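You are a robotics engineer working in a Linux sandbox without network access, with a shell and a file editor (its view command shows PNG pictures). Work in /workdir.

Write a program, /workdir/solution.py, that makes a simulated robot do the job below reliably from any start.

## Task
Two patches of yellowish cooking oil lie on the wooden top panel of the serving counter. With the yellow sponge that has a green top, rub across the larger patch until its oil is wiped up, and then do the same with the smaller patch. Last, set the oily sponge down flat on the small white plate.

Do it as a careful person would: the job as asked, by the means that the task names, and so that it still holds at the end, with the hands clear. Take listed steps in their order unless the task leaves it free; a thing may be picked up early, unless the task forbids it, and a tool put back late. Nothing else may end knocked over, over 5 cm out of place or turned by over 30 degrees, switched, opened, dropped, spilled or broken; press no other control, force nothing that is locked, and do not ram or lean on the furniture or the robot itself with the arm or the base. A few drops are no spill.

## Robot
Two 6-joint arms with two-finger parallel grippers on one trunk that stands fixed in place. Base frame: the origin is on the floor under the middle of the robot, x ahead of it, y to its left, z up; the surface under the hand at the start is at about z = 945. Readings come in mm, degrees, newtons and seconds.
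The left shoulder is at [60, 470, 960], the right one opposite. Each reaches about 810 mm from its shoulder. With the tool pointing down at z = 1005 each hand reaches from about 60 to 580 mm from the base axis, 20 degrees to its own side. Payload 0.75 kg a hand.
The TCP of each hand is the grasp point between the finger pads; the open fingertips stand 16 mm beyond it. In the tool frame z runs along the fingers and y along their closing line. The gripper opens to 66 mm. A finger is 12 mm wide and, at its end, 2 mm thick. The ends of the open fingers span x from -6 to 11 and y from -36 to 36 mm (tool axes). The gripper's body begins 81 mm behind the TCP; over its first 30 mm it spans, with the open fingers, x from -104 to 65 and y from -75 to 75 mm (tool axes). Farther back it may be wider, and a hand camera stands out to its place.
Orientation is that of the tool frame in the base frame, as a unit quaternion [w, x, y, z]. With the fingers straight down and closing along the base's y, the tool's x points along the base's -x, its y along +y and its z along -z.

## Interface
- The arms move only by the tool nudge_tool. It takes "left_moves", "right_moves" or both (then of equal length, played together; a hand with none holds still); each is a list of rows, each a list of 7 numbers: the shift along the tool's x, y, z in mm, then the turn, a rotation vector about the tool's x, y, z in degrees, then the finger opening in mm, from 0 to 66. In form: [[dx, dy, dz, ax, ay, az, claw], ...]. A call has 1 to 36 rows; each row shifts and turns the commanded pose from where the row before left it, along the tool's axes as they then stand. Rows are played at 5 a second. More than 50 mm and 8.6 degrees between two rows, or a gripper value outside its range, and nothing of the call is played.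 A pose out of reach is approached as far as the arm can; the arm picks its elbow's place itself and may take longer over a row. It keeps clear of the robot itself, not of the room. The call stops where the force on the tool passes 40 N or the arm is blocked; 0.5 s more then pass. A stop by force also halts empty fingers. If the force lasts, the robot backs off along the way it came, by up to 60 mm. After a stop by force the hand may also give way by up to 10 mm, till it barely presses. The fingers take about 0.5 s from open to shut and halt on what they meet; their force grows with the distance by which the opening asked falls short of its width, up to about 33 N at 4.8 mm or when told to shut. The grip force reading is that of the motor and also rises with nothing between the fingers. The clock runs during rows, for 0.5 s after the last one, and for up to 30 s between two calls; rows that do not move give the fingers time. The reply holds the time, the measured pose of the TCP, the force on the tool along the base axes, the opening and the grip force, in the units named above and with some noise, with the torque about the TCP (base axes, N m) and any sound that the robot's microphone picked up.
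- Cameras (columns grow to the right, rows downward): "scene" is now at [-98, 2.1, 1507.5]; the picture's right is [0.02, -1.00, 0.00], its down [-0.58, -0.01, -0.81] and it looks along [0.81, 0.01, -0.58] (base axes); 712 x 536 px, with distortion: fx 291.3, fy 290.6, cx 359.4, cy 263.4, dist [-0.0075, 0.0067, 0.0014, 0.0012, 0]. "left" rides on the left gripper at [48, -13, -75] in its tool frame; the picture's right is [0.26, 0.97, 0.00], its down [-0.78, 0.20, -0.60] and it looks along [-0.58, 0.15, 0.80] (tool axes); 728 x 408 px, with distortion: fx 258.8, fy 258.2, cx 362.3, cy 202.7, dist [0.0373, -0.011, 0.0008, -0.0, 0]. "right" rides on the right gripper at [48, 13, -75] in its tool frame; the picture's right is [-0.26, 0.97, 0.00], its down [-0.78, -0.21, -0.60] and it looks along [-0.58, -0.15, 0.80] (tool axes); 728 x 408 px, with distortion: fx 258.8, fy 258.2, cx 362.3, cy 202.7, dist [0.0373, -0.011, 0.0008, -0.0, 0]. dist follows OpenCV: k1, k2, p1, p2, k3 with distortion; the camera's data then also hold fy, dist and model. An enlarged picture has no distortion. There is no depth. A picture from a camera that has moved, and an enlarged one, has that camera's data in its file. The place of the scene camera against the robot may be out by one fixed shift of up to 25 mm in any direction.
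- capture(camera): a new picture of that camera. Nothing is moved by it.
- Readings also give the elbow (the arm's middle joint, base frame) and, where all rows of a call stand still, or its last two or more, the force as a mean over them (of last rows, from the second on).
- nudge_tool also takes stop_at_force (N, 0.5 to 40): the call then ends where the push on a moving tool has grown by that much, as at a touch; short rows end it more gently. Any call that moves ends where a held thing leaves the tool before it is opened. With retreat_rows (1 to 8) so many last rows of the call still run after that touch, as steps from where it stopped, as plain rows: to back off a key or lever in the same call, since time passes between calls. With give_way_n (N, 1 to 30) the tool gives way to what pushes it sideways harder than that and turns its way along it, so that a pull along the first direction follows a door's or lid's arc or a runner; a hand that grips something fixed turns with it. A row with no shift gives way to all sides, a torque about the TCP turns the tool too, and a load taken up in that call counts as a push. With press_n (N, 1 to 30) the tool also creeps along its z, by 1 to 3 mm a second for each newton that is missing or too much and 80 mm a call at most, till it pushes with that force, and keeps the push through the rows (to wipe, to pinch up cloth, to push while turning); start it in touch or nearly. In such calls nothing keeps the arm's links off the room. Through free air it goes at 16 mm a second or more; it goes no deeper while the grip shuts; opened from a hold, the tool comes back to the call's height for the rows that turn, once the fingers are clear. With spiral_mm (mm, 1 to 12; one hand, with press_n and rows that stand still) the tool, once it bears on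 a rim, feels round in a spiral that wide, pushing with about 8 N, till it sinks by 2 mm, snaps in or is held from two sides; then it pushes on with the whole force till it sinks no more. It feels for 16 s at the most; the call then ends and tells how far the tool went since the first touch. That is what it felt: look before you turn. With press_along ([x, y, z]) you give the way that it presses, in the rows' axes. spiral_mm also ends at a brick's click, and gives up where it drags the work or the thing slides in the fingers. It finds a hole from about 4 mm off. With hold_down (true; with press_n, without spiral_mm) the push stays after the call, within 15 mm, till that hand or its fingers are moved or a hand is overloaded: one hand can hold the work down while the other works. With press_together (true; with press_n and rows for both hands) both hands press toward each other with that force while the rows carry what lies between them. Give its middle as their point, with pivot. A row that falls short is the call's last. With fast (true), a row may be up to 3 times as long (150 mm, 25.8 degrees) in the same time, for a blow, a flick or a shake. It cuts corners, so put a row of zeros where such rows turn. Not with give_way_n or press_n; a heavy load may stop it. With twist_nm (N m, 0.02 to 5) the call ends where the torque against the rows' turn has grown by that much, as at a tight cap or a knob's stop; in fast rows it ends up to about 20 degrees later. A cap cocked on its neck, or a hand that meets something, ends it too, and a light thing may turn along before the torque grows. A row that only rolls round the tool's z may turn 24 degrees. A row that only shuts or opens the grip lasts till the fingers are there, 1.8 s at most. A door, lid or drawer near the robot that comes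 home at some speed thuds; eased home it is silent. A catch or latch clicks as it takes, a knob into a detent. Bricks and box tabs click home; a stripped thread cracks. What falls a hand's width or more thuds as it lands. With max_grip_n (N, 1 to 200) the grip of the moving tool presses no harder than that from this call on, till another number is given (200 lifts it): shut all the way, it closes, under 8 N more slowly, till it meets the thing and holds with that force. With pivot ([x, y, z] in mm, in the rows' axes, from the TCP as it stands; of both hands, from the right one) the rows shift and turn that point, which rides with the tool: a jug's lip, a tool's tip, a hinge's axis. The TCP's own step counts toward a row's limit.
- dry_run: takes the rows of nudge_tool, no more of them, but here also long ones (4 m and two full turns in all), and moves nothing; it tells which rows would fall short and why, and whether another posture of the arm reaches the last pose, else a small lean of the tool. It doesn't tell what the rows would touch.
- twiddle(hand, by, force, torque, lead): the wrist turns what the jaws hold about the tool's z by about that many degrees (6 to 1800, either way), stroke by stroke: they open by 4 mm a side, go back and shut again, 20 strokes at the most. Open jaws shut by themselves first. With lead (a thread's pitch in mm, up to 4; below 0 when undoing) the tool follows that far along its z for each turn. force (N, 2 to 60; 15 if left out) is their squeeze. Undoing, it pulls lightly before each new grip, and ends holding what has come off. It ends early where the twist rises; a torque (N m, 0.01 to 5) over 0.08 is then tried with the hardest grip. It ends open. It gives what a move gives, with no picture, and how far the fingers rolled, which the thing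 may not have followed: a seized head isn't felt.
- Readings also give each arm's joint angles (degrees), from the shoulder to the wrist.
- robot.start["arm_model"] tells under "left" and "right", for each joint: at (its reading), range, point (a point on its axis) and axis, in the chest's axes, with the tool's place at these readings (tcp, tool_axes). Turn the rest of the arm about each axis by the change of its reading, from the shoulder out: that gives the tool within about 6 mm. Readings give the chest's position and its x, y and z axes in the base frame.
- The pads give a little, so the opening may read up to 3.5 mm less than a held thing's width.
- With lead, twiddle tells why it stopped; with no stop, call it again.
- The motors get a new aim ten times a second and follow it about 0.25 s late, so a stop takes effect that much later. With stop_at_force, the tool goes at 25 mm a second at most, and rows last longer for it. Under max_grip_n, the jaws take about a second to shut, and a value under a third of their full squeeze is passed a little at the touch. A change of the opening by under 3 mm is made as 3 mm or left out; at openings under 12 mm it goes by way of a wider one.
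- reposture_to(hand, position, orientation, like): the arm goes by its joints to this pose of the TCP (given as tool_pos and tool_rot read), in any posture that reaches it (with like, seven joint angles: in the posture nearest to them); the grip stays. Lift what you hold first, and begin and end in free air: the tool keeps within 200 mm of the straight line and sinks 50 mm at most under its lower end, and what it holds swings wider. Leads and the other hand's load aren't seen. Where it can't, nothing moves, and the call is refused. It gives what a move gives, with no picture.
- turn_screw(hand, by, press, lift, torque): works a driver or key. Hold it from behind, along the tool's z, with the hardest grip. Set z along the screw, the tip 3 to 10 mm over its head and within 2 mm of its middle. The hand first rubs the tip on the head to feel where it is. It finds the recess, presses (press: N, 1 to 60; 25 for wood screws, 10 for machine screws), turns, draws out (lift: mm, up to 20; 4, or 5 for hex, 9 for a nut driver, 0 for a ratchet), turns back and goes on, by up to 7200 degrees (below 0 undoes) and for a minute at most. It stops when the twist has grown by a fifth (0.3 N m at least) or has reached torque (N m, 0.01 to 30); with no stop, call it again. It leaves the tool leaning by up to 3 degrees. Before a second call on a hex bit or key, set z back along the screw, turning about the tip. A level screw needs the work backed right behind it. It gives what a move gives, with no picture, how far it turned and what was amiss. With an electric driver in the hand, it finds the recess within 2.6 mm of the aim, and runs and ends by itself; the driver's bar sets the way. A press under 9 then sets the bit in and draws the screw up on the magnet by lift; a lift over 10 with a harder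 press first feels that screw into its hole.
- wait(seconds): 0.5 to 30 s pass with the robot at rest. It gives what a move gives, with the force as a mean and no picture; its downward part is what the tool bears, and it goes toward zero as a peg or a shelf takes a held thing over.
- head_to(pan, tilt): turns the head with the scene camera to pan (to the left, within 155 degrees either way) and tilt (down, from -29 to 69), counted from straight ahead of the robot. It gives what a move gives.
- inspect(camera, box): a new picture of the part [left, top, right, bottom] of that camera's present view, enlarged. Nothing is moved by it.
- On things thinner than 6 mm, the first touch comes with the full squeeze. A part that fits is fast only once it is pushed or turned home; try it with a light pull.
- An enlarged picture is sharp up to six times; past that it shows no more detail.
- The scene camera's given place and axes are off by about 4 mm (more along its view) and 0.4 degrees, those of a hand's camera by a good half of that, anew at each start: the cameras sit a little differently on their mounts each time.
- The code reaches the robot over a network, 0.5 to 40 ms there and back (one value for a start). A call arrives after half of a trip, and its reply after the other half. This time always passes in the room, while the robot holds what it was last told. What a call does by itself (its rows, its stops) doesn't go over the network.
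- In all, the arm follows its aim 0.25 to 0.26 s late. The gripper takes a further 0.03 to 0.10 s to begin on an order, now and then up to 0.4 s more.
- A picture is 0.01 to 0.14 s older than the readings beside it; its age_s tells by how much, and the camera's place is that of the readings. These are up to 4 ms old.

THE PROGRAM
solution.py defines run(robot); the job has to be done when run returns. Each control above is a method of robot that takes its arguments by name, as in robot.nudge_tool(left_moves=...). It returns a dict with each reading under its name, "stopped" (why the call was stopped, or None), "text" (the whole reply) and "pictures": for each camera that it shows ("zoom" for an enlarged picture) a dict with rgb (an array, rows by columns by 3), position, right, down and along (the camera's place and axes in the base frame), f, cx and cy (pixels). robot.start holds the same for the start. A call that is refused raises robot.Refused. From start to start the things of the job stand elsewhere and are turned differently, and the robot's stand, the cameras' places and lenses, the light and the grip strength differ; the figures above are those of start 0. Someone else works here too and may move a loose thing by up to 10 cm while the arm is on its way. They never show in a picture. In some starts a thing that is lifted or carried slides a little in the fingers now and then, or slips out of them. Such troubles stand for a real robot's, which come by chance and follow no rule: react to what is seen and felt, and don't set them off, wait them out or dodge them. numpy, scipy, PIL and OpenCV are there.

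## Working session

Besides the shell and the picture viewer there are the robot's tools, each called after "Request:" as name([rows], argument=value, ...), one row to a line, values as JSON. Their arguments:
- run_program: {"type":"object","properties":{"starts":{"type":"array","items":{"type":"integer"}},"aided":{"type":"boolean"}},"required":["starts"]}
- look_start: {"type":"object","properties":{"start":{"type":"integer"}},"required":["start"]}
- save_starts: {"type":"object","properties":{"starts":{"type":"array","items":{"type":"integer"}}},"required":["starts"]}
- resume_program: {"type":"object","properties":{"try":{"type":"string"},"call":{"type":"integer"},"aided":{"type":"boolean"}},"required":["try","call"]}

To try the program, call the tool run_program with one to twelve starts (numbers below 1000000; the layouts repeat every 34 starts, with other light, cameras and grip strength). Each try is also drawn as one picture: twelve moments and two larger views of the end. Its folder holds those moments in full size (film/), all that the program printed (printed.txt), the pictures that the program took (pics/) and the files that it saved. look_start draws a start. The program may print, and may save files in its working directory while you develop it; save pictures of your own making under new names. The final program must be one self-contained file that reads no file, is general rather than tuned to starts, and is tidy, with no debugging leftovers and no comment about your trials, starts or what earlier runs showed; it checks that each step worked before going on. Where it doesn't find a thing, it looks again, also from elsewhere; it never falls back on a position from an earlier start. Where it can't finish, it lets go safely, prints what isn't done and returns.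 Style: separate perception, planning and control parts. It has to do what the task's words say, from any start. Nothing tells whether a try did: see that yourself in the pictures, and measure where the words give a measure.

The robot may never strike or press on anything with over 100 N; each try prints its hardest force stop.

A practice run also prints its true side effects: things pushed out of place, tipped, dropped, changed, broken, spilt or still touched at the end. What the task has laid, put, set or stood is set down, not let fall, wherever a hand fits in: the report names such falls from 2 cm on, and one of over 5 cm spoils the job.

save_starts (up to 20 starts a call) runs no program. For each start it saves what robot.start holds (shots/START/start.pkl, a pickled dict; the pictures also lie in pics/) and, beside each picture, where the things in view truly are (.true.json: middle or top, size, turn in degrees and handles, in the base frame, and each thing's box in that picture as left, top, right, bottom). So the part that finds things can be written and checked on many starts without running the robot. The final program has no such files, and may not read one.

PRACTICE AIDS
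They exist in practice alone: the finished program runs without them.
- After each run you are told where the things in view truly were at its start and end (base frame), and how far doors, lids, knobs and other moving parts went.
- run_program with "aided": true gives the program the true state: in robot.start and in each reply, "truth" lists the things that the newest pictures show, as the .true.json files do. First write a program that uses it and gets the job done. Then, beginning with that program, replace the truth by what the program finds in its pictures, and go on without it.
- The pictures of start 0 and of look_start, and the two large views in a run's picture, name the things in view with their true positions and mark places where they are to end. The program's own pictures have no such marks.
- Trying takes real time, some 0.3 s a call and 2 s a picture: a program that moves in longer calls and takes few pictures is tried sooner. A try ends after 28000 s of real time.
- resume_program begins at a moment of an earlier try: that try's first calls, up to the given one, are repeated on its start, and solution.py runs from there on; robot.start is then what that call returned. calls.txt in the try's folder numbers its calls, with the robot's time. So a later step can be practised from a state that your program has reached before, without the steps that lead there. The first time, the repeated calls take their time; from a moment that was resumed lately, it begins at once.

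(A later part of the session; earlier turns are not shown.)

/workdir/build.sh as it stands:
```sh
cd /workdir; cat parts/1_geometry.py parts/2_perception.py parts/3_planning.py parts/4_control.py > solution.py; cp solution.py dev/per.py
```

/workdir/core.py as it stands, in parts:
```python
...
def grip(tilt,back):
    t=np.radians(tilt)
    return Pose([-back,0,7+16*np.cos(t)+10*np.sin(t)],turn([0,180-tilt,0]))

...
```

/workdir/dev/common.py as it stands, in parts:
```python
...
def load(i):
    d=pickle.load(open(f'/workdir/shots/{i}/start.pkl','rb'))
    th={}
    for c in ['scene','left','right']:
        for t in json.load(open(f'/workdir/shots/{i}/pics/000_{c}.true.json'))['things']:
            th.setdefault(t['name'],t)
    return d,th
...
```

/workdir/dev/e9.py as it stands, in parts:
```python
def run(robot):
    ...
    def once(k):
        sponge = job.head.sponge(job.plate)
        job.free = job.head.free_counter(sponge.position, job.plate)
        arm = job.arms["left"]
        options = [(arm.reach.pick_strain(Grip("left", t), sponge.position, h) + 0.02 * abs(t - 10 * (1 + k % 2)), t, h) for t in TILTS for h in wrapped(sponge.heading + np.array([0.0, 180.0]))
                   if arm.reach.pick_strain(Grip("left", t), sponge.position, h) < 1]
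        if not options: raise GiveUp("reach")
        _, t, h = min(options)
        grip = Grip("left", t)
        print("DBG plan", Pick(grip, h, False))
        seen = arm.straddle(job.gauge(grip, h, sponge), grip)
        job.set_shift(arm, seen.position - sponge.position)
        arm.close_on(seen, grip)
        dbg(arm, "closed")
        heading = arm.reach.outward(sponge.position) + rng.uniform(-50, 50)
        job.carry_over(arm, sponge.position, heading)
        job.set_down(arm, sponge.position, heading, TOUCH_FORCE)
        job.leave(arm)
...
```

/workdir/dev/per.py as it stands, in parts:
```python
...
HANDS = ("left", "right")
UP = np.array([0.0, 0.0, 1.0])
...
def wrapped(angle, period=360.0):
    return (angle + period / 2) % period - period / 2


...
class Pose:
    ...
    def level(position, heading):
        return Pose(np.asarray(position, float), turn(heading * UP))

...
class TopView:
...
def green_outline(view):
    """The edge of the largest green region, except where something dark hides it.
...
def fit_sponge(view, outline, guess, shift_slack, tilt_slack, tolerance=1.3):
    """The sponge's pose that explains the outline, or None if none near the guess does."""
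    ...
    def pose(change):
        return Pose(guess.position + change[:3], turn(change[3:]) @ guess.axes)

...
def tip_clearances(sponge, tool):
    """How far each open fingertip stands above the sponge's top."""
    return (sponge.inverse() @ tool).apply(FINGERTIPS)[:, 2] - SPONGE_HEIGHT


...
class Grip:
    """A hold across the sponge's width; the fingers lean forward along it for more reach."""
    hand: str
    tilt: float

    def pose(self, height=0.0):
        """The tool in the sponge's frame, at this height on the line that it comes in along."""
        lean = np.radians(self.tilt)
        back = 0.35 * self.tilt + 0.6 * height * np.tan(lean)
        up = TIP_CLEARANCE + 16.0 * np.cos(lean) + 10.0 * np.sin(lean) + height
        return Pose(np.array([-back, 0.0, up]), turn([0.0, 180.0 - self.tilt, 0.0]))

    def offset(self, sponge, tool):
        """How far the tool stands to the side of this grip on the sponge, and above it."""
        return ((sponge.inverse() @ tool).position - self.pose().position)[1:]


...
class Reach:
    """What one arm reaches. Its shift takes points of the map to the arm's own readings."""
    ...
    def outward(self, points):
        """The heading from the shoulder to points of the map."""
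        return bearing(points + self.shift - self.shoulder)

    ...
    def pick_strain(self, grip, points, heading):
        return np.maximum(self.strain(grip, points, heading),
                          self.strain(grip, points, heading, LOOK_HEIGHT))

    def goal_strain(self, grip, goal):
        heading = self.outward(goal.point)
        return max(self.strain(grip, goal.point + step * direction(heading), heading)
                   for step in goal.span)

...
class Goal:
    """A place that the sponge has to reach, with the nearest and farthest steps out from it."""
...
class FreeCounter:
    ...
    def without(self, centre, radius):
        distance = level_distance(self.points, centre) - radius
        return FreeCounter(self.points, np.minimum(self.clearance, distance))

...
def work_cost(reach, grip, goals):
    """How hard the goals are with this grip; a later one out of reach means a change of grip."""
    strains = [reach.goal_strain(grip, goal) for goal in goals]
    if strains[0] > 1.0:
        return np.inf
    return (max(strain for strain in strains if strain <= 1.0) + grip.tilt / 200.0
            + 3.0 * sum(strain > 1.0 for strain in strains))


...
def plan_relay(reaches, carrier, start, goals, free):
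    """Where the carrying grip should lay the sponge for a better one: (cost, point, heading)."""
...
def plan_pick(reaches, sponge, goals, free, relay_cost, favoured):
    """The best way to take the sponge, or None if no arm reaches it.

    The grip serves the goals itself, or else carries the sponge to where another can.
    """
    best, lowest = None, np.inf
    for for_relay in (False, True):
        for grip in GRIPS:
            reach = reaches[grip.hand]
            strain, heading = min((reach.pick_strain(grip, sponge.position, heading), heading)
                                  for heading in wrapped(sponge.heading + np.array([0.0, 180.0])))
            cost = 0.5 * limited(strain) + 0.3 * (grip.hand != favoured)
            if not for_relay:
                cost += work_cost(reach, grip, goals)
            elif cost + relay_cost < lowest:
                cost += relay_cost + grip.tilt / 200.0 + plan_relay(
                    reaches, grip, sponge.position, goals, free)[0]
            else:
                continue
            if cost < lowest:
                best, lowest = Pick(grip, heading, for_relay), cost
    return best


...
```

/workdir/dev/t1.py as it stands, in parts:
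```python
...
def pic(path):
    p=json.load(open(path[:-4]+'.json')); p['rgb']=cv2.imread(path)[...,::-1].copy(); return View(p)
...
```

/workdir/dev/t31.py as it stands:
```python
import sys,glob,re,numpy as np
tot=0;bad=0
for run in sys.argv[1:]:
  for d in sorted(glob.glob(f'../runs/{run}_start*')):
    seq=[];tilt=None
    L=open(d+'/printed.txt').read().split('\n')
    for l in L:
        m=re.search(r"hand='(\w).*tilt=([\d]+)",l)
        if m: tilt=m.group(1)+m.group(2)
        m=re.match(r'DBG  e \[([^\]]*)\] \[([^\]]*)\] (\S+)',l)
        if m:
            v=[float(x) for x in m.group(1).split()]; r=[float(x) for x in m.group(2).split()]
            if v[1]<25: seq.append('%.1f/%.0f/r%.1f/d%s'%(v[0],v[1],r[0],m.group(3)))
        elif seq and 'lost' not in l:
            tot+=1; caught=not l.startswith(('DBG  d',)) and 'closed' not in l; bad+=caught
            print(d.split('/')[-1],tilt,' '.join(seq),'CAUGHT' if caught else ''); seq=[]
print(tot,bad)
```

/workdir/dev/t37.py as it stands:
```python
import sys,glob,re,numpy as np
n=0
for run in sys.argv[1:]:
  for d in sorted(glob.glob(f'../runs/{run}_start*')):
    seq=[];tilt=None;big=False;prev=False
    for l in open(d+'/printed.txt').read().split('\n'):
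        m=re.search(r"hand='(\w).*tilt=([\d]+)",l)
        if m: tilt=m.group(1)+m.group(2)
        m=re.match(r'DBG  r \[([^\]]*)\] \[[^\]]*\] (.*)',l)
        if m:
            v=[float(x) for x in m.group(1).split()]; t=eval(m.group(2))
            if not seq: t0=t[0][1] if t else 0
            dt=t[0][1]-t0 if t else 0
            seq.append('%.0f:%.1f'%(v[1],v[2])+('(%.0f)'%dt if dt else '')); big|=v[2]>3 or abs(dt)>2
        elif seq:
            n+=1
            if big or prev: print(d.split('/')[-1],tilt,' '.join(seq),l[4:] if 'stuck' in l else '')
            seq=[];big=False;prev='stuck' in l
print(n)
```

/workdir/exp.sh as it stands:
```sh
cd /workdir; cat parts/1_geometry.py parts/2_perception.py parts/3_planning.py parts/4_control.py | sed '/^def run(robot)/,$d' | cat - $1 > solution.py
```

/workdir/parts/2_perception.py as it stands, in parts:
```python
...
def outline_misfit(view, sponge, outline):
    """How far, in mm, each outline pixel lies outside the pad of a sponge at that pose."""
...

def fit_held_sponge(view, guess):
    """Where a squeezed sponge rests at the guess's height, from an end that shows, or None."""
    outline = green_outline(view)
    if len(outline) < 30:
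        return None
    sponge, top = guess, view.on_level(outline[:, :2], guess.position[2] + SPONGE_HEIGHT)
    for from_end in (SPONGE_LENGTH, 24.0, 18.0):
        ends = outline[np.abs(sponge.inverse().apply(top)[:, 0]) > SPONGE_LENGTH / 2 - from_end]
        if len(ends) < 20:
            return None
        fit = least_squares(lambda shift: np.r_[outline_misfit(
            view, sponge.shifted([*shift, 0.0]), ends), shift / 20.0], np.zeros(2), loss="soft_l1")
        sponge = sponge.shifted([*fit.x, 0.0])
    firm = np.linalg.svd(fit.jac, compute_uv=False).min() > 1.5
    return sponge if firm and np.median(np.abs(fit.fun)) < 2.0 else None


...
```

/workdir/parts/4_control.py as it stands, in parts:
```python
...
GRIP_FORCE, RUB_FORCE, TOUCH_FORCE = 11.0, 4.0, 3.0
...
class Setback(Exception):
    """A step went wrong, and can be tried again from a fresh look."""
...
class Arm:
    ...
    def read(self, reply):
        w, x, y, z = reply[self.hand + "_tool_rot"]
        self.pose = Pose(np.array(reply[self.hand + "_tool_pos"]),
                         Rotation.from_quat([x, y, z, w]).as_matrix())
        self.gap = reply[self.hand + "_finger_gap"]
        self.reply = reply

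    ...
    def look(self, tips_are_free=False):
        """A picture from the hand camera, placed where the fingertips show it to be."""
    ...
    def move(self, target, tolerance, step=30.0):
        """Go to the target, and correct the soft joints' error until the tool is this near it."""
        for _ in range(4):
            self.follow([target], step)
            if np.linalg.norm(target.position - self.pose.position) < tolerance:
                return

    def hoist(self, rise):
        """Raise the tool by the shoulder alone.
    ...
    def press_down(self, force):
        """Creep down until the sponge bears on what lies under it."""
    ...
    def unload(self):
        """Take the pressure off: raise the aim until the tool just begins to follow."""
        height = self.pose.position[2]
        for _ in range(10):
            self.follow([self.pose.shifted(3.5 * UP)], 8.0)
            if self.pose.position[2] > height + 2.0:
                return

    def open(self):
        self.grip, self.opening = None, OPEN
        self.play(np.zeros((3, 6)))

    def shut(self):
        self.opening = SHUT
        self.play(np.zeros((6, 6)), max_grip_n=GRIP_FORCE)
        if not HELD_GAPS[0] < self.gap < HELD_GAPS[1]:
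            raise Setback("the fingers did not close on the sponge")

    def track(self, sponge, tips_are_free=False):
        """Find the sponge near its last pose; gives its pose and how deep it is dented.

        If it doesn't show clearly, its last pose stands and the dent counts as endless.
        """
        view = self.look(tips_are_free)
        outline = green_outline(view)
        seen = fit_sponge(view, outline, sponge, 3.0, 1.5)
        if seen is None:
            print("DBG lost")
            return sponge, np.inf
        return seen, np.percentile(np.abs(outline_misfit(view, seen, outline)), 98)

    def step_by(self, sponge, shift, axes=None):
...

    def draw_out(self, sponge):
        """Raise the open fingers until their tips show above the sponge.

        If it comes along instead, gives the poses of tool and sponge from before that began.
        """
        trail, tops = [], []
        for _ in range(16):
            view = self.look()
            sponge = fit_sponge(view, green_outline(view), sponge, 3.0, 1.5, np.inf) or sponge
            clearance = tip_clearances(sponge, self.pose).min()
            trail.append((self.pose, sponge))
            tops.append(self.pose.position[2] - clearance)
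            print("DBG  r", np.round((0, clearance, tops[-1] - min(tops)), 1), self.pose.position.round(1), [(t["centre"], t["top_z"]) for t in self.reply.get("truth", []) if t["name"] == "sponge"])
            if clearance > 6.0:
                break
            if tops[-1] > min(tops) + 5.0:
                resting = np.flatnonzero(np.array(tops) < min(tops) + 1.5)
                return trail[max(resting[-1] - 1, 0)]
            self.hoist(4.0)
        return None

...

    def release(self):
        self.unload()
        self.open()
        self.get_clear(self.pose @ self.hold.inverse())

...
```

```bash
cd /workdir; python3 - <<'E'
p='parts/4_control.py'
s=open(p).read()
a=s.index('    def draw_out(self, sponge):'); b=s.index('    def release(self):')
new='''    def draw_out(self, sponge, resting):
        """Raise the open fingers until their tips show above the sponge.

        If it comes along instead, gives the last poses of tool and sponge at which it was resting
        with the tips well down its sides.
        """
        lowest = np.inf
        for _ in range(16):
            view = self.look()
            sponge = fit_sponge(view, green_outline(view), sponge, 3.0, 1.5, np.inf) or sponge
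            clearance = tip_clearances(sponge, self.pose).min()
            top = self.pose.position[2] - clearance
            lowest = min(lowest, top)
            print("DBG  r", np.round((0, clearance, top - lowest), 1), self.pose.position.round(1), [(t["centre"], t["top_z"]) for t in self.reply.get("truth", []) if t["name"] == "sponge"])
            if clearance > 6.0:
                break
            if top > lowest + 5.0:
                return resting
            if top < lowest + 1.5 and clearance < -9.0:
                resting = self.pose, sponge
            self.hoist(4.0)
        return None

    def get_clear(self, sponge):
        """Get the open fingers off the sponge. If it clings to them, lower it again and, if
        they have not yet left its sides, seat it anew."""
        resting = self.pose, sponge
        for _ in range(10):
            resting = self.draw_out(sponge, resting)
            if resting is None:
                return
            tool, sponge = resting
            beside = tip_clearances(sponge, self.pose).max() < -6.0
            print("DBG stuck", beside)
            self.move(tool, 2.5, step=8.0)
            if beside:
                self.shut()
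                self.press_down(TOUCH_FORCE)
                self.unload()
                self.open()
        raise Setback("the sponge clings to the open fingers")

'''
s=s[:a]+new+s[b:]
open(p,'w').write(s)
E
sh build.sh; cd dev; cat t5.py | head -60; cat common.py; python3 -c "
import pickle; L=pickle.load(open('layouts.pkl','rb')); print(type(L), len(L)); print(L[0] if isinstance(L,list) else list(L.items())[0])"
```

```text
from t1 import *
import pickle
lay=pickle.load(open('layouts.pkl','rb'))
np.set_printoptions(precision=0,suppress=True,linewidth=200)
eye=np.array([-110,0,1485.])
for i in range(34):
    d,th=load(i); L=lay[i]; z=np.array([1,1,0]); Z=945*UP
    reaches={h:Reach(d['arm_model'][h],np.array(d['chest position'])) for h in HANDS}
    big,small,pl=(L[k]*z+Z for k in('big','small','plate'))
    X,Y=np.meshgrid(np.arange(180,860,8.),np.arange(-520,420,8.),indexing='ij'); P=np.c_[X.ravel(),Y.ravel(),np.full(X.size,945.)]
    f0=FreeCounter(P,P[:,0]-(big[0]-105)).without(np.array(th['nail brush']['centre']),50); free=f0.without(pl,85).without(big,45).without(small,35)
    goals=[Goal(big,(-16,16)),Goal(small,(-16,16)),Goal(pl+6*UP,(-30,))]
    t=time.time(); sp=Pose.level(L['sponge']*z+Z,L['yaw']); k=plan_pick(reaches,sp,goals,free,.9,None); g,h=k.grip,k.heading; t=time.time()-t
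    txt=f'{i} {g.hand} {g.tilt:.0f} h{h:.0f} s{reaches[g.hand].pick_strain(g,sp.position,h):.2f}'
    if k.for_relay:
        c,p,hh=plan_relay(reaches,g,sp.position,goals,free); sp=Pose.level(p,hh); k=plan_pick(reaches,sp,goals,free,1.9,None); g,h=k.grip,k.heading
        txt+=f' -> {p[:2]} {hh:.0f} {g.hand} {g.tilt:.0f} h{h:.0f} s{reaches[g.hand].pick_strain(g,sp.position,h):.2f} {k.for_relay}'
    r=reaches[g.hand]; out=[]
    for c,rad in((big,105),(small,95),(pl,145)):
        a=plan_step_aside(r,g,c if rad<140 else small,eye,c,rad,f0); out.append((*(a-c)[:2].round().astype(int).tolist(),int(r.view_clearance(g,a[None],eye,c)[0])))
    print(txt,['%.2f'%r.goal_strain(g,x) for x in goals],out,(lambda a:a and (round(float(np.linalg.norm((a[0]-pl)[:2]))),float(a[1])))(plan_plate_aim(r,g,pl)),'%.1fs'%t)
import pickle, json, numpy as np, cv2, os
def load(i):
    d=pickle.load(open(f'/workdir/shots/{i}/start.pkl','rb'))
    th={}
    for c in ['scene','left','right']:
        for t in json.load(open(f'/workdir/shots/{i}/pics/000_{c}.true.json'))['things']:
            th.setdefault(t['name'],t)
    return d,th
def project(p,P):
    P=np.asarray(P,float); R=np.array([p['right'],p['down'],p['along']])
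    c=(P-p['position'])@R.T
    x=c[...,0]/c[...,2]; y=c[...,1]/c[...,2]
    k=p.get('dist')
    if k is not None:
        r2=x*x+y*y; s=1+k[0]*r2+k[1]*r2*r2+k[4]*r2**3
        x,y=x*s+2*k[2]*x*y+k[3]*(r2+2*x*x), y*s+k[2]*(r2+2*y*y)+2*k[3]*x*y
    return np.stack([p['f']*x+p['cx'],p.get('fy',p['f'])*y+p['cy']],-1)
def ortho(p,x0,x1,y0,y1,z,s=1.0):
    xs=np.arange(x1,x0,-s); ys=np.arange(y1,y0,-s)
    X,Y=np.meshgrid(xs,ys,indexing='ij')
    uv=project(p,np.stack([X,Y,np.full_like(X,z,dtype=float)],-1)).astype(np.float32)
    return cv2.remap(p['rgb'],uv[...,0],uv[...,1],cv2.INTER_CUBIC),xs,ys
<class 'dict'> 34
(0, {'big': array([323.02635659,  12.70387597, 968.        ]), 'small': array([ 326.02635659, -124.29612403,  968.        ]), 'sponge': array([356., 199., 968.]), 'yaw': np.float64(-173.58915997976754), 'plate': array([543., -51., 975.])})
```

```bash
cd /workdir; python3 - <<'E'
p='parts/3_planning.py'
s=open(p).read()
s=s.replace('''    hand: str
    tilt: float

    def pose(self''','''    hand: str
    tilt: float

    @property
    def cost(self):
        """Upright fingertips snag on the sponge's top edge; leaning far, the camera sees little."""
        return 1.5 * (self.tilt < 30.0) + abs(self.tilt - 30.0) / 200.0

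    def pose(self''')
s=s.replace("if strain <= 1.0) + grip.tilt / 200.0","if strain <= 1.0) + grip.cost").replace("cost += relay_cost + grip.tilt / 200.0 + plan_relay(","cost += relay_cost + grip.cost + plan_relay(")
s=s.replace("    return None\n\n\n\ndef pitched","    return None\n\n\ndef pitched")
open(p,'w').write(s+"\n\n" if not s.endswith("\n\n\n") else s)
E
sh build.sh; cd dev; cat > t39.py <<'E'
from t1 import *
import per,pickle,sys
lay=pickle.load(open('layouts.pkl','rb'))
np.set_printoptions(precision=0,suppress=True,linewidth=200)
def one(i,move=np.zeros(3)):
    d,th=load(i); L=lay[i]; z=np.array([1,1,0]); Z=945*UP
    reaches={h:Reach(d['arm_model'][h],np.array(d['chest position'])) for h in HANDS}
    big,small,pl=(L[k]*z+Z for k in('big','small','plate'))
    X,Y=np.meshgrid(np.arange(180,860,8.),np.arange(-520,420,8.),indexing='ij'); P=np.c_[X.ravel(),Y.ravel(),np.full(X.size,945.)]
    f0=FreeCounter(P,P[:,0]-(big[0]-105)).without(np.array(th['nail brush']['centre']),50); free=f0.without(pl,85).without(big,45).without(small,35)
    goals=[Goal(big,(-16,16)),Goal(small,(-16,16)),Goal(pl+6*UP,(-30,))]
    sp=Pose.level(L['sponge']*z+Z+move,L['yaw']); k=plan_pick(reaches,sp,goals,free,.9,None)
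    if k is None: return 'NONE'
    g,h=k.grip,k.heading
    txt=f'{g.hand[0]}{g.tilt:.0f} a{wrapped(h-reaches[g.hand].outward(sp.position)):.0f} s{reaches[g.hand].pick_strain(g,sp.position,h):.2f}'
    if k.for_relay:
        c,p,hh=plan_relay(reaches,g,sp.position,goals,free); sp=Pose.level(p,hh)
        txt+=f' -> lay a{wrapped(hh-reaches[g.hand].outward(p)):.0f} s{reaches[g.hand].pick_strain(g,p,hh):.2f}'
        k=plan_pick(reaches,sp,goals,free,1.9,None); g,h=k.grip,k.heading
        txt+=f' {g.hand[0]}{g.tilt:.0f} s{reaches[g.hand].pick_strain(g,sp.position,h):.2f} {"AGAIN" if k.for_relay else ""}'
    r=reaches[g.hand]
    return txt+' '+' '.join('%.2f'%r.goal_strain(g,x) for x in goals)
if __name__=='__main__':
  new=[one(i) for i in range(34)]
  per.Grip.cost=property(lambda g:g.tilt/200)
  for i in range(34):
    o=one(i); print(i,'%-66s'%new[i],'| same' if o==new[i] else '| '+o)
E
python3 t39.py
```

```text
0 l45 a49 s0.15 0.77 0.46 0.56                                       | same
1 l38 a54 s0.02 -> lay a-57 s0.09 r30 s0.00  0.24 0.69 0.14          | l38 a54 s0.02 -> lay a-56 s0.06 r10 s0.79  0.00 0.09 0.00
2 l50 a-34 s0.32 0.86 0.97 0.73                                      | same
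3 r30 a42 s0.76 0.21 0.39 0.01                                       | same
4 l38 a9 s0.38 -> lay a-57 s0.08 r30 s0.00  0.24 0.91 0.06           | l38 a9 s0.38 -> lay a-33 s0.00 r10 s0.32  0.00 0.31 0.31
5 l38 a-37 s0.00 0.49 0.36 0.63                                      | same
6 r38 a-13 s0.45 0.54 0.72 0.76                                      | same
7 l30 a45 s0.00 -> lay a-68 s0.21 r45 s0.35  0.76 0.85 0.81          | l20 a45 s0.17 -> lay a-68 s0.13 r45 s0.35  0.76 0.85 0.81
8 r30 a27 s0.00 0.24 0.82 0.00                                       | r20 a27 s0.17 0.00 0.52 0.32
9 r30 a-22 s0.07 0.24 0.63 0.00                                      | r20 a-22 s0.61 0.00 0.34 0.14
10 r30 a-56 s0.64 0.24 0.93 0.06                                      | r20 a-56 s0.94 0.00 0.64 0.00
11 r38 a-11 s0.41 0.47 0.55 0.73                                      | same
12 l30 a19 s0.45 0.22 0.03 0.00                                       | same
13 l38 a45 s0.00 -> lay a-41 s0.00 r30 s0.06  0.24 0.49 0.04          | same
14 l30 a-20 s0.08 -> lay a-60 s0.10 r38 s0.17  0.53 0.55 0.69         | l20 a-20 s0.00 -> lay a-60 s0.01 r38 s0.17  0.53 0.55 0.69
15 l45 a38 s0.15 0.67 0.78 1.25                                       | same
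16 r45 a-48 s0.63 0.77 0.85 0.81                                      | same
17 l38 a11 s0.81 0.46 0.66 0.31                                       | same
18 r30 a-47 s0.65 0.24 0.56 0.09                                      | same
19 r38 a11 s0.98 0.53 0.56 0.40                                       | same
20 r30 a37 s0.25 0.20 0.24 0.00                                       | same
21 l38 a48 s0.01 0.44 0.79 0.14                                       | same
22 l38 a89 s0.67 0.46 0.66 0.25                                       | same
23 l45 a30 s0.48 -> lay a-49 s0.05 r45 s0.12  0.78 0.85 0.87          | same
24 l38 a-81 s0.50 0.46 0.66 0.59                                      | same
25 l30 a-24 s0.00 -> lay a-56 s0.01 r30 s0.00  0.23 0.65 0.71         | same
26 l45 a41 s0.12 0.67 0.76 0.76                                       | same
27 l38 a20 s0.20 -> lay a-41 s0.01 r30 s0.06  0.23 0.42 0.00          | same
28 l38 a56 s0.19 0.46 0.64 0.15                                       | same
29 l38 a26 s0.04 -> lay a-44 s0.00 r38 s0.00  0.55 0.63 0.31          | same
30 l30 a-1 s0.03 -> lay a-55 s0.00 r30 s0.17  0.21 0.44 0.04          | l30 a-1 s0.03 -> lay a-55 s0.00 r20 s0.77  0.00 0.14 0.00
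31 l38 a26 s0.20 0.54 0.36 0.64                                       | same
32 l45 a-10 s0.65 0.66 0.85 0.91                                      | same
33 r30 a8 s0.90 0.18 0.24 0.11                                        | same
```

```bash
cd /workdir; sed -i 's/abs(t - 10 \* (1 + k % 2))/abs(t - (30, 30, 38, 30, 10)[k]) * 5/' dev/e9.py; sh exp.sh dev/e9.py; grep -n "abs(t -" solution.py | cut -c1-150
```

```text
1471:        options = [(arm.reach.pick_strain(Grip("left", t), sponge.position, h) + 0.02 * abs(t - (30, 30, 38, 30, 10)[k]) * 5, t, h) for t in TILT
```

Request:
run_program(starts=[137,138,139,142,148,150,153,155,157,158,161,164], aided=true)

```text
start 137: the program ran to its end; ended at 284 s after 335 calls; force stops 0; side effects: sponge was laid on the spill, not wiped over it; picture: runs/030_start137/film.png
truly, at the start (base frame, mm): sponge middle [394.0, 71.0, 961.0]; small tea plate middle [513.0, -249.0, 955.0], turned 110.0 degrees; nail brush middle [500.0, -450.0, 962.0], turned -90.0 degrees
truly, at the end (base frame, mm): sponge middle [398.0, 64.0, 961.0]; small tea plate middle [513.0, -249.0, 955.0], turned 110.0 degrees; nail brush middle [500.0, -450.0, 962.0], turned -90.0 degrees

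start 138: the program ran to its end; ended at 276 s after 306 calls; force stops 0; side effects: sponge was laid on the spill, not wiped over it; picture: runs/030_start138/film.png
truly, at the start (base frame, mm): sponge middle [395.0, 138.0, 961.0]; small tea plate middle [565.0, 62.0, 955.0], turned 119.0 degrees; nail brush middle [550.0, -350.0, 962.0], turned -90.0 degrees
truly, at the end (base frame, mm): sponge middle [402.0, 130.0, 961.0]; small tea plate middle [565.0, 62.0, 955.0], turned 119.0 degrees; nail brush middle [550.0, -350.0, 962.0], turned -90.0 degrees

start 139: the program ran to its end; ended at 321 s after 368 calls; force stops 0; side effects: sponge was laid on the spill, not wiped over it; picture: runs/030_start139/film.png
truly, at the start (base frame, mm): sponge middle [303.0, 72.0, 961.0]; small tea plate middle [567.0, -206.0, 955.0], turned -88.0 degrees; nail brush middle [500.0, -400.0, 962.0], turned -90.0 degrees
truly, at the end (base frame, mm): sponge middle [309.0, 65.0, 961.0]; small tea plate middle [567.0, -206.0, 955.0], turned -88.0 degrees; nail brush middle [500.0, -400.0, 962.0], turned -90.0 degrees

start 142: the program ran to its end; ended at 274 s after 300 calls; force stops 0; side effects: sponge was laid on the spill, not wiped over it; picture: runs/030_start142/film.png
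truly, at the start (base frame, mm): sponge middle [306.0, 124.0, 961.0]; small tea plate middle [593.0, -16.0, 955.0], turned -44.0 degrees; nail brush middle [500.0, -400.0, 962.0], turned -90.0 degrees
truly, at the end (base frame, mm): sponge middle [310.0, 113.0, 961.0]; small tea plate middle [593.0, -16.0, 955.0], turned -44.0 degrees; nail brush middle [500.0, -400.0, 962.0], turned -90.0 degrees

start 148: the program ran to its end; ended at 255 s after 303 calls; force stops 0; side effects: sponge was laid on the spill, not wiped over it; picture: runs/030_start148/film.png
truly, at the start (base frame, mm): sponge middle [336.0, 260.0, 961.0]; small tea plate middle [578.0, 186.0, 955.0], turned 110.0 degrees; nail brush middle [500.0, -200.0, 962.0], turned -90.0 degrees
truly, at the end (base frame, mm): sponge middle [337.0, 253.0, 961.0]; small tea plate middle [578.0, 186.0, 955.0], turned 110.0 degrees; nail brush middle [500.0, -200.0, 962.0], turned -90.0 degrees

start 150: the program ran to its end; ended at 296 s after 351 calls; force stops 0; side effects: sponge was laid on the spill, not wiped over it; picture: runs/030_start150/film.png
truly, at the start (base frame, mm): sponge middle [388.0, 164.0, 961.0]; small tea plate middle [556.0, 15.0, 955.0], turned 88.0 degrees; nail brush middle [500.0, -400.0, 962.0], turned -90.0 degrees
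truly, at the end (base frame, mm): sponge middle [394.0, 163.0, 961.0]; small tea plate middle [556.0, 15.0, 955.0], turned 88.0 degrees; nail brush middle [500.0, -400.0, 962.0], turned -90.0 degrees

start 153: the program ran to its end; ended at 266 s after 323 calls; force stops 0; side effects: sponge was laid on the spill, not wiped over it; picture: runs/030_start153/film.png
truly, at the start (base frame, mm): sponge middle [306.0, 229.0, 961.0]; small tea plate middle [500.0, 71.0, 955.0], turned -156.0 degrees; nail brush middle [500.0, -300.0, 962.0], turned -90.0 degrees
truly, at the end (base frame, mm): sponge middle [310.0, 232.0, 961.0]; small tea plate middle [500.0, 71.0, 955.0], turned -156.0 degrees; nail brush middle [500.0, -300.0, 962.0], turned -90.0 degrees

start 155: the program ran to its end; ended at 374 s after 446 calls; force stops 0; side effects: sponge was laid on the spill, not wiped over it; picture: runs/030_start155/film.png
truly, at the start (base frame, mm): sponge middle [311.0, 168.0, 961.0]; small tea plate middle [543.0, -202.0, 955.0], turned -165.0 degrees; nail brush middle [500.0, -400.0, 962.0], turned -90.0 degrees
truly, at the end (base frame, mm): sponge middle [315.0, 171.0, 961.0]; small tea plate middle [543.0, -202.0, 955.0], turned -165.0 degrees; nail brush middle [500.0, -400.0, 962.0], turned -90.0 degrees

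start 157: the program ran to its end; ended at 284 s after 330 calls; force stops 0; side effects: sponge was laid on the spill, not wiped over it; picture: runs/030_start157/film.png
truly, at the start (base frame, mm): sponge middle [300.0, 134.0, 961.0]; small tea plate middle [540.0, 31.0, 955.0], turned 19.0 degrees; nail brush middle [500.0, -300.0, 962.0], turned -90.0 degrees
truly, at the end (base frame, mm): sponge middle [303.0, 129.0, 961.0]; small tea plate middle [540.0, 31.0, 955.0], turned 19.0 degrees; nail brush middle [500.0, -300.0, 962.0], turned -90.0 degrees

start 158: the program ran to its end; ended at 354 s after 435 calls; force stops 0; side effects: sponge was laid on the spill, not wiped over it; picture: runs/030_start158/film.png
truly, at the start (base frame, mm): sponge middle [298.0, 247.0, 961.0]; small tea plate middle [558.0, 105.0, 955.0], turned -129.0 degrees; nail brush middle [500.0, -300.0, 962.0], turned -90.0 degrees
truly, at the end (base frame, mm): sponge middle [302.0, 240.0, 961.0]; small tea plate middle [558.0, 105.0, 955.0], turned -129.0 degrees; nail brush middle [500.0, -300.0, 962.0], turned -90.0 degrees

start 161: the program ran to its end; ended at 320 s after 381 calls; force stops 0; side effects: sponge was laid on the spill, not wiped over it; picture: runs/030_start161/film.png
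truly, at the start (base frame, mm): sponge middle [413.0, 93.0, 961.0]; small tea plate middle [565.0, -38.0, 955.0], turned -92.0 degrees; nail brush middle [500.0, -450.0, 962.0], turned -90.0 degrees
truly, at the end (base frame, mm): sponge middle [414.0, 87.0, 961.0]; small tea plate middle [565.0, -38.0, 955.0], turned -92.0 degrees; nail brush middle [500.0, -450.0, 962.0], turned -90.0 degrees

start 164: the program ran to its end; ended at 315 s after 390 calls; force stops 0; side effects: sponge was laid on the spill, not wiped over it; picture: runs/030_start164/film.png
truly, at the start (base frame, mm): sponge middle [328.0, 217.0, 961.0]; small tea plate middle [533.0, 28.0, 955.0], turned 124.0 degrees; nail brush middle [500.0, -300.0, 962.0], turned -90.0 degrees
truly, at the end (base frame, mm): sponge middle [334.0, 207.0, 961.0]; small tea plate middle [533.0, 28.0, 955.0], turned 124.0 degrees; nail brush middle [500.0, -300.0, 962.0], turned -90.0 degrees
```

```bash
cd /workdir; sh build.sh; cd dev; python3 s2.py 030; python3 t37.py 030; python3 t31.py 030 | grep -A1 CAUGHT;  python3 t31.py 030 | tail -1
```

```text
start137 l30 e5 r6 l30 e6 r6 l38 e4 r7 l30 e16 r11 l10 e6 r6 | h (-10, 9) gap (32.8, 33.2)
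start138 l30 e4 r6 l30 e5 r7 l38 e5 r7 l30 e4 r6 l10 e9 r8 | h (-1, 7) gap (32.2, 33.6)
start139 l30 e5 r6 l30 e7 r6 l38 e4 r7 l30 e4 r6 l10 e4 stuck False stuck False stuck False stuck False stuck False stuck False r32 | h (-2, 8) gap (32.6, 34.0)
start142 l30 e6 r6 l30 e4 r7 l38 e5 r7 l30 e4 r7 l10 e5 stuck False r11 | h (0, 6) gap (32.2, 33.3)
start148 l30 e4 r6 l30 e4 r6 l38 e11 r10 l30 e4 r6 l10 e5 r8 | h (-1, 3) gap (32.9, 34.0)
start150 l30 e5 r7 l30 e4 r7 l38 stuck False e11 r15 l30 e11 r10 l10 e4 r6 | h (-2, 6) gap (33.0, 33.9)
start153 l30 e5 r6 l30 e4 r8 l38 stuck False e13 r16 l30 e4 r7 l10 e4 r7 | h (-5, 10) gap (32.4, 34.7)
start155 l30 e4 r7 l30 e4 r5 l38 e5 r6 l30 e8 r6 l10 e5 stuck False stuck False stuck False stuck False stuck False stuck False stuck False stuck False stuck False stuck False <<trying again: the sponge clings to the open fingers>> l10 e4 r49 | h (-8, 10) gap (31.4, 33.7)
start157 l30 e4 r7 l30 e4 r7 l38 stuck False stuck False e10 r18 l30 e4 r7 l10 e5 r7 | h (-2, 6) gap (32.4, 34.3)
start158 l30 <<trying again: a finger keeps catching on the sponge>> l30 e23 stuck False r28 l30 e10 r6 l38 e5 r6 l30 e5 r6 l10 e10 r11 | h (-2, 6) gap (32.8, 33.8)
start161 l30 e4 r6 l30 e5 r7 l38 e4 r7 l30 e5 r7 l10 stuck False e18 stuck False r24 | h (-3, 6) gap (32.9, 34.0)
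start164 l30 e16 r10 l30 e4 r7 l38 e4 r7 l30 e13 stuck False stuck False stuck False r23 l10 e4 stuck False r11 | h (-8, 11) gap (33.1, 35.0)
030_start137 l30 -10:0.0 2:0.0(-5) 7:0.1(-5) 
030_start139 l10 -21:0.0 -16:0.0 -10:0.3 -4:0.6 -2:8.9(8) stuck False
030_start139 l10 -11:0.0 -9:0.0 -2:0.4 -2:2.7(2) -2:8.1(7) stuck False
030_start139 l10 -10:0.0 -7:0.0 -2:2.2(1) -2:5.3(4) stuck False
030_start139 l10 -12:0.0 -9:0.4 -3:0.8 -3:4.1(3) -3:10.3(9) stuck False
030_start139 l10 -13:0.0 -7:0.1 -5:0.4 -2:1.7(2) -2:7.8(8) stuck False
030_start139 l10 -13:0.0 -10:0.0 -2:1.1(1) -3:11.9(11) stuck False
030_start139 l10 -12:0.0 -3:0.4 -3:4.3(3) 6:0.7 
030_start142 l10 -22:0.0 -18:0.3 -11:0.8 -7:1.0 -3:1.0(1) -2:7.3(7) stuck False
030_start142 l10 -11:0.0 -7:0.6 -2:1.0 3:1.3 8:1.4 
030_start148 l38 -9:0.0 1:0.0(-3) 5:0.5(-3) 10:1.0(-3) 
030_start150 l38 -8:0.0 -3:0.0(-1) -3:3.2(4) -2:8.9(11) stuck False
030_start150 l38 -9:0.0 -2:0.0(-2) 2:0.2(-2) 7:0.4(-2) 
030_start153 l38 -8:0.0 -3:0.4(1) -1:3.5(6) -1:8.2(12) stuck False
030_start153 l38 -8:0.0 -5:1.1 -0:1.2 5:0.7(-1) 11:1.1(-1) 
030_start153 l38 -20:0.0 -17:0.5 -13:1.2 -7:1.6 -2:1.9 3:2.8 9:3.4 
030_start155 l10 -22:0.0 -16:0.2 -14:1.5(1) -6:0.5 -3:3.0(3) -3:8.4(8) stuck False
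030_start155 l10 -15:0.0 -7:0.8 -3:1.3(1) -3:6.5(6) stuck False
030_start155 l10 -15:0.0 -7:0.3 -3:0.7(1) -3:6.0(6) stuck False
030_start155 l10 -14:0.0 -8:0.4 -4:0.6 -3:5.1(5) stuck False
030_start155 l10 -14:0.0 -6:1.3(2) -3:1.9(2) -4:8.6(9) stuck False
030_start155 l10 -14:0.0 -10:0.3 -6:0.3(1) -3:4.7(5) -4:14.3(15) stuck False
030_start155 l10 -10:0.0 -6:0.4 -3:2.0(3) -4:7.6(9) stuck False
030_start155 l10 -11:0.0 -8:0.0 -3:0.1(1) -3:4.7(5) -3:10.6(12) stuck False
030_start155 l10 -12:0.0 -6:0.0 -4:6.7(8) stuck False
030_start155 l10 -11:0.0 -3:0.3(1) -3:6.6(7) stuck False
030_start155 l10 -20:0.0 -17:0.2 -12:0.0 -6:0.6 -2:0.8 4:1.3 12:1.5 
030_start157 l38 -8:0.0 -2:0.0(-2) -2:3.6(3) -1:8.6(9) stuck False
030_start157 l38 -6:0.0 -2:0.3(1) -1:5.0(6) stuck False
030_start157 l38 -6:0.0 -2:0.0(-1) 3:0.0(-1) 9:0.3(-1) 
030_start158 l30 -20:0.0 -13:0.0 -7:0.1 -2:0.4 -1:3.5(4) -2:8.9(9) stuck False
030_start158 l30 -15:0.0 -6:0.0(-2) -2:0.0(-2) 5:0.0(-4) 10:0.1(-4) 
030_start161 l10 -9:0.0 -2:0.0 -2:3.4(3) -2:10.7(11) stuck False
030_start161 l10 -8:0.0 -5:0.0 0:0.0 5:0.2 9:0.6 
030_start161 l10 -20:0.0 -16:0.0 -8:0.2 -4:0.1 -2:1.8(2) -1:8.5(8) stuck False
030_start161 l10 -17:0.0 -12:0.2 -8:0.0 -3:0.0 2:0.1 8:0.6 
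030_start164 l30 -18:0.0 -12:0.2 -6:0.6 -4:2.2(4) -1:6.0(13) stuck False
030_start164 l30 -13:0.0 -9:0.6 -5:0.6(1) -1:2.5(7) -2:7.4(12) stuck False
030_start164 l30 -12:0.0 -8:0.3 -7:3.7(5) -5:7.3(12) stuck False
030_start164 l30 -13:0.0 -8:0.2 -3:0.8 1:0.9 6:1.4 8:1.6 
030_start164 l10 -23:0.0 -16:0.2 -11:0.2 -5:0.7 -2:2.9(2) -2:7.3(6) stuck False
030_start164 l10 -11:0.0 -8:0.3 -5:0.5 -1:0.8 6:0.9 
104
030_start137 l30 0.8/24/r0.0/d0.3 2.0/22/r-0.1/d0.4 1.8/21/r0.4/d0.4 3.3/16/r6.2/d1.2 CAUGHT
030_start137 l30 -0.6/22/r-0.0/d0.4 -0.2/19/r0.1/d0.5 0.4/15/r0.0/d0.4 
--
030_start138 l10 0.2/23/r-0.0/d0.4 -0.3/20/r0.0/d0.3 0.1/17/r0.6/d25.9 CAUGHT
030_start138 l10 0.8/22/r0.1/d0.3 -0.6/19/r-0.2/d0.3 -0.9/17/r-0.2/d0.6 
--
030_start148 l38 -0.2/22/r0.0/d0.3 0.0/20/r0.2/d0.3 1.4/15/r3.4/d1.1 CAUGHT
030_start148 l38 0.5/25/r0.0/d0.3 -0.7/22/r0.0/d0.3 -0.0/18/r0.0/d0.4 0.6/15/r0.1/d0.4 
--
030_start150 l38 0.3/22/r-0.0/d0.3 -0.0/19/r-0.2/d0.6 -1.0/15/r-1.6/d1.6 CAUGHT
030_start150 l38 0.1/25/r0.0/d0.3 0.6/22/r0.1/d0.3 -0.0/19/r0.1/d0.4 0.3/16/r0.1/d0.4 
030_start150 l30 0.4/24/r0.1/d0.3 0.5/20/r0.1/d0.3 1.1/17/r2.4/d0.5 CAUGHT
030_start150 l30 0.3/22/r0.1/d0.4 0.2/20/r0.1/d0.2 -0.7/17/r0.1/d0.6 
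--
030_start153 l38 -0.3/24/r-0.0/d0.3 0.5/20/r0.2/d0.4 0.3/18/r0.7/d0.7 1.2/15/r2.7/d0.6 CAUGHT
030_start153 l38 0.3/24/r-0.0/d0.4 0.6/21/r-0.1/d0.3 0.2/19/r-0.1/d0.3 0.1/16/r-0.1/d0.3 
--
030_start157 l38 0.7/25/r-0.0/d0.3 -0.3/22/r0.0/d0.2 -0.3/19/r-0.3/d0.7 -1.4/15/r-2.2/d1.9 CAUGHT
030_start157 l38 0.3/23/r0.0/d0.2 -0.6/19/r0.0/d0.3 0.4/16/r0.1/d0.3 
--
030_start158 l30 -0.1/22/r0.0/d0.5 0.4/20/r-0.3/d0.7 0.1/18/r-0.4/d2.4 CAUGHT
030_start158 l30 -0.4/24/r-0.1/d0.5 0.1/20/r-0.5/d0.5 -0.1/18/r-0.8/d2.1 -0.7/15/r-1.9/d4.9 CAUGHT
030_start158 l30 0.5/23/r0.1/d0.5 0.3/20/r-0.2/d1.1 -0.3/17/r-0.2/d3.8 CAUGHT
030_start158 l30 -0.5/25/r0.1/d0.6 0.2/23/r-0.0/d0.4 -0.2/20/r-0.4/d0.9 -0.5/17/r-0.8/d3.2 CAUGHT
030_start158 l30 0.2/24/r0.0/d0.2 -0.3/22/r0.0/d0.3 0.3/19/r0.0/d0.2 0.1/17/r0.1/d0.4 
--
030_start158 l10 0.6/22/r-0.0/d0.4 0.2/20/r0.0/d0.3 0.9/16/r2.0/d0.6 CAUGHT
030_start158 l10 0.5/25/r-0.1/d0.4 0.1/23/r-0.2/d0.4 -0.7/20/r-0.3/d0.5 -0.9/18/r-1.0/d1.0 
--
030_start161 l10 -0.4/23/r-0.0/d0.6 -0.4/20/r-0.1/d0.5 -1.0/18/r-0.3/d0.7 -1.3/15/r-1.8/d0.7 CAUGHT
030_start161 l10 0.5/21/r-0.1/d0.5 0.7/19/r0.2/d0.6 1.0/16/r1.4/d0.8 CAUGHT
030_start161 l10 0.8/22/r-0.0/d0.5 0.4/20/r0.0/d0.6 -0.6/20/r-0.3/d0.6 -0.9/19/r-0.2/d0.8 -0.9/18/r-0.2/d0.8 
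030_start164 l30 1.0/23/r0.0/d0.4 1.0/22/r0.1/d0.7 0.9/21/r0.2/d1.1 1.2/19/r1.9/d1.4 CAUGHT
030_start164 l30 -0.4/23/r-0.0/d0.2 1.0/20/r-0.1/d0.3 0.9/18/r-0.0/d0.3 0.6/17/r-0.0/d0.2 
--
030_start164 l30 -0.4/25/r0.0/d0.3 0.5/24/r0.0/d0.3 1.4/23/r-0.1/d0.5 1.1/22/r0.4/d0.7 1.4/21/r1.8/d0.6 CAUGHT
030_start164 l30 0.2/22/r0.0/d0.4 -0.8/20/r0.0/d0.6 -1.0/19/r0.0/d0.4 -0.1/18/r0.0/d0.3 
77 16
```

```bash
cd /workdir/dev; cat > t40.py <<'E'
from t32 import *
d=sys.argv[1]
files=sorted(glob.glob(d+'/pics/*_left.png')+glob.glob(d+'/pics/*_right.png'))
files=[f for f in files if '/000_' not in f]
lines=[l for l in open(d+'/printed.txt') if re.match(r'DBG( gauge|  [hedr] )',l)]
print(len(files),len(lines))
out=[]
for f,l in zip(files,lines):
    if l.startswith('DBG  e') and float(l.split()[-1])>float(sys.argv[2]):
        v=pic(f); im=v.rgb[...,::-1].copy(); im=cv2.resize(im,None,fx=2,fy=2)
        for p in green_outline(v): cv2.circle(im,(int(p[0]*2+.5),int(p[1]*2+.5)),2,(0,0,255),-1)
        out.append(im); print(f,l.strip())
cv2.imwrite('v.png',np.vstack(out[:2]))
E
python3 t40.py ../runs/030_start138 8
```

```text
94 94
../runs/030_start138/pics/278_left.png DBG  e [ 0.1 17.3] [ 0.6 -0.1  0.1] 25.9
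```

View /workdir/dev/v.png

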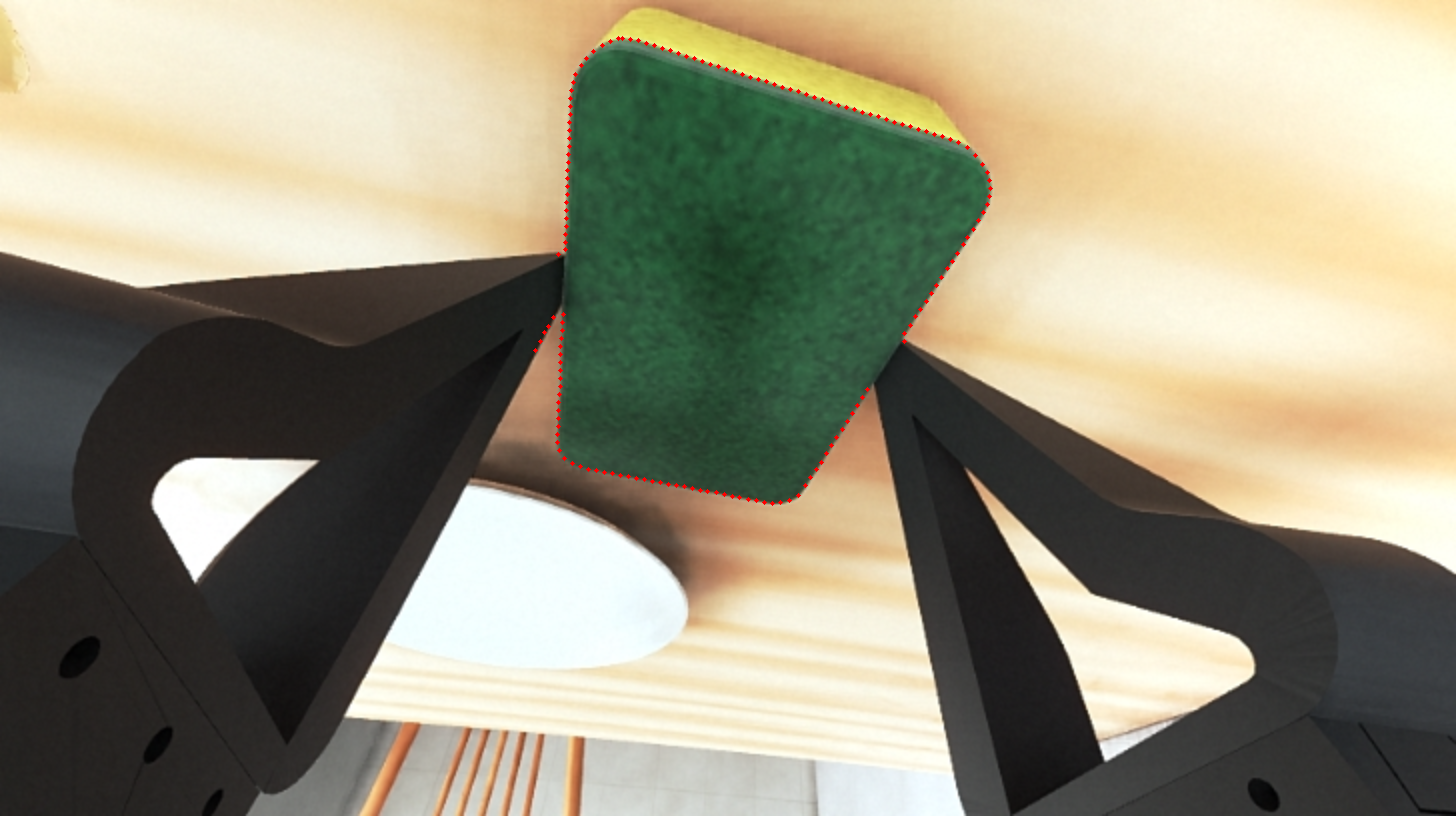

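```bash
cd /workdir; python3 - <<'E'
p='parts/4_control.py'
s=open(p).read()
s=s.replace("        return seen, np.percentile(np.abs(outline_misfit(view, seen, outline)), 98)\n","        return seen, dent_depth(view, seen, outline)\n")
open(p,'w').write(s)
p='parts/2_perception.py'
s=open(p).read()
s=s.replace('''def fit_held_sponge(''','''def dent_depth(view, sponge, outline):
    """How far the outline strays locally from the pad. Points far off belong to something else."""
    misfit = np.abs(outline_misfit(view, sponge, outline))
    return np.percentile(misfit[misfit < 8.0], 98)


def fit_held_sponge(''')
open(p,'w').write(s)
E
sh build.sh
```

```text
(no output)
```

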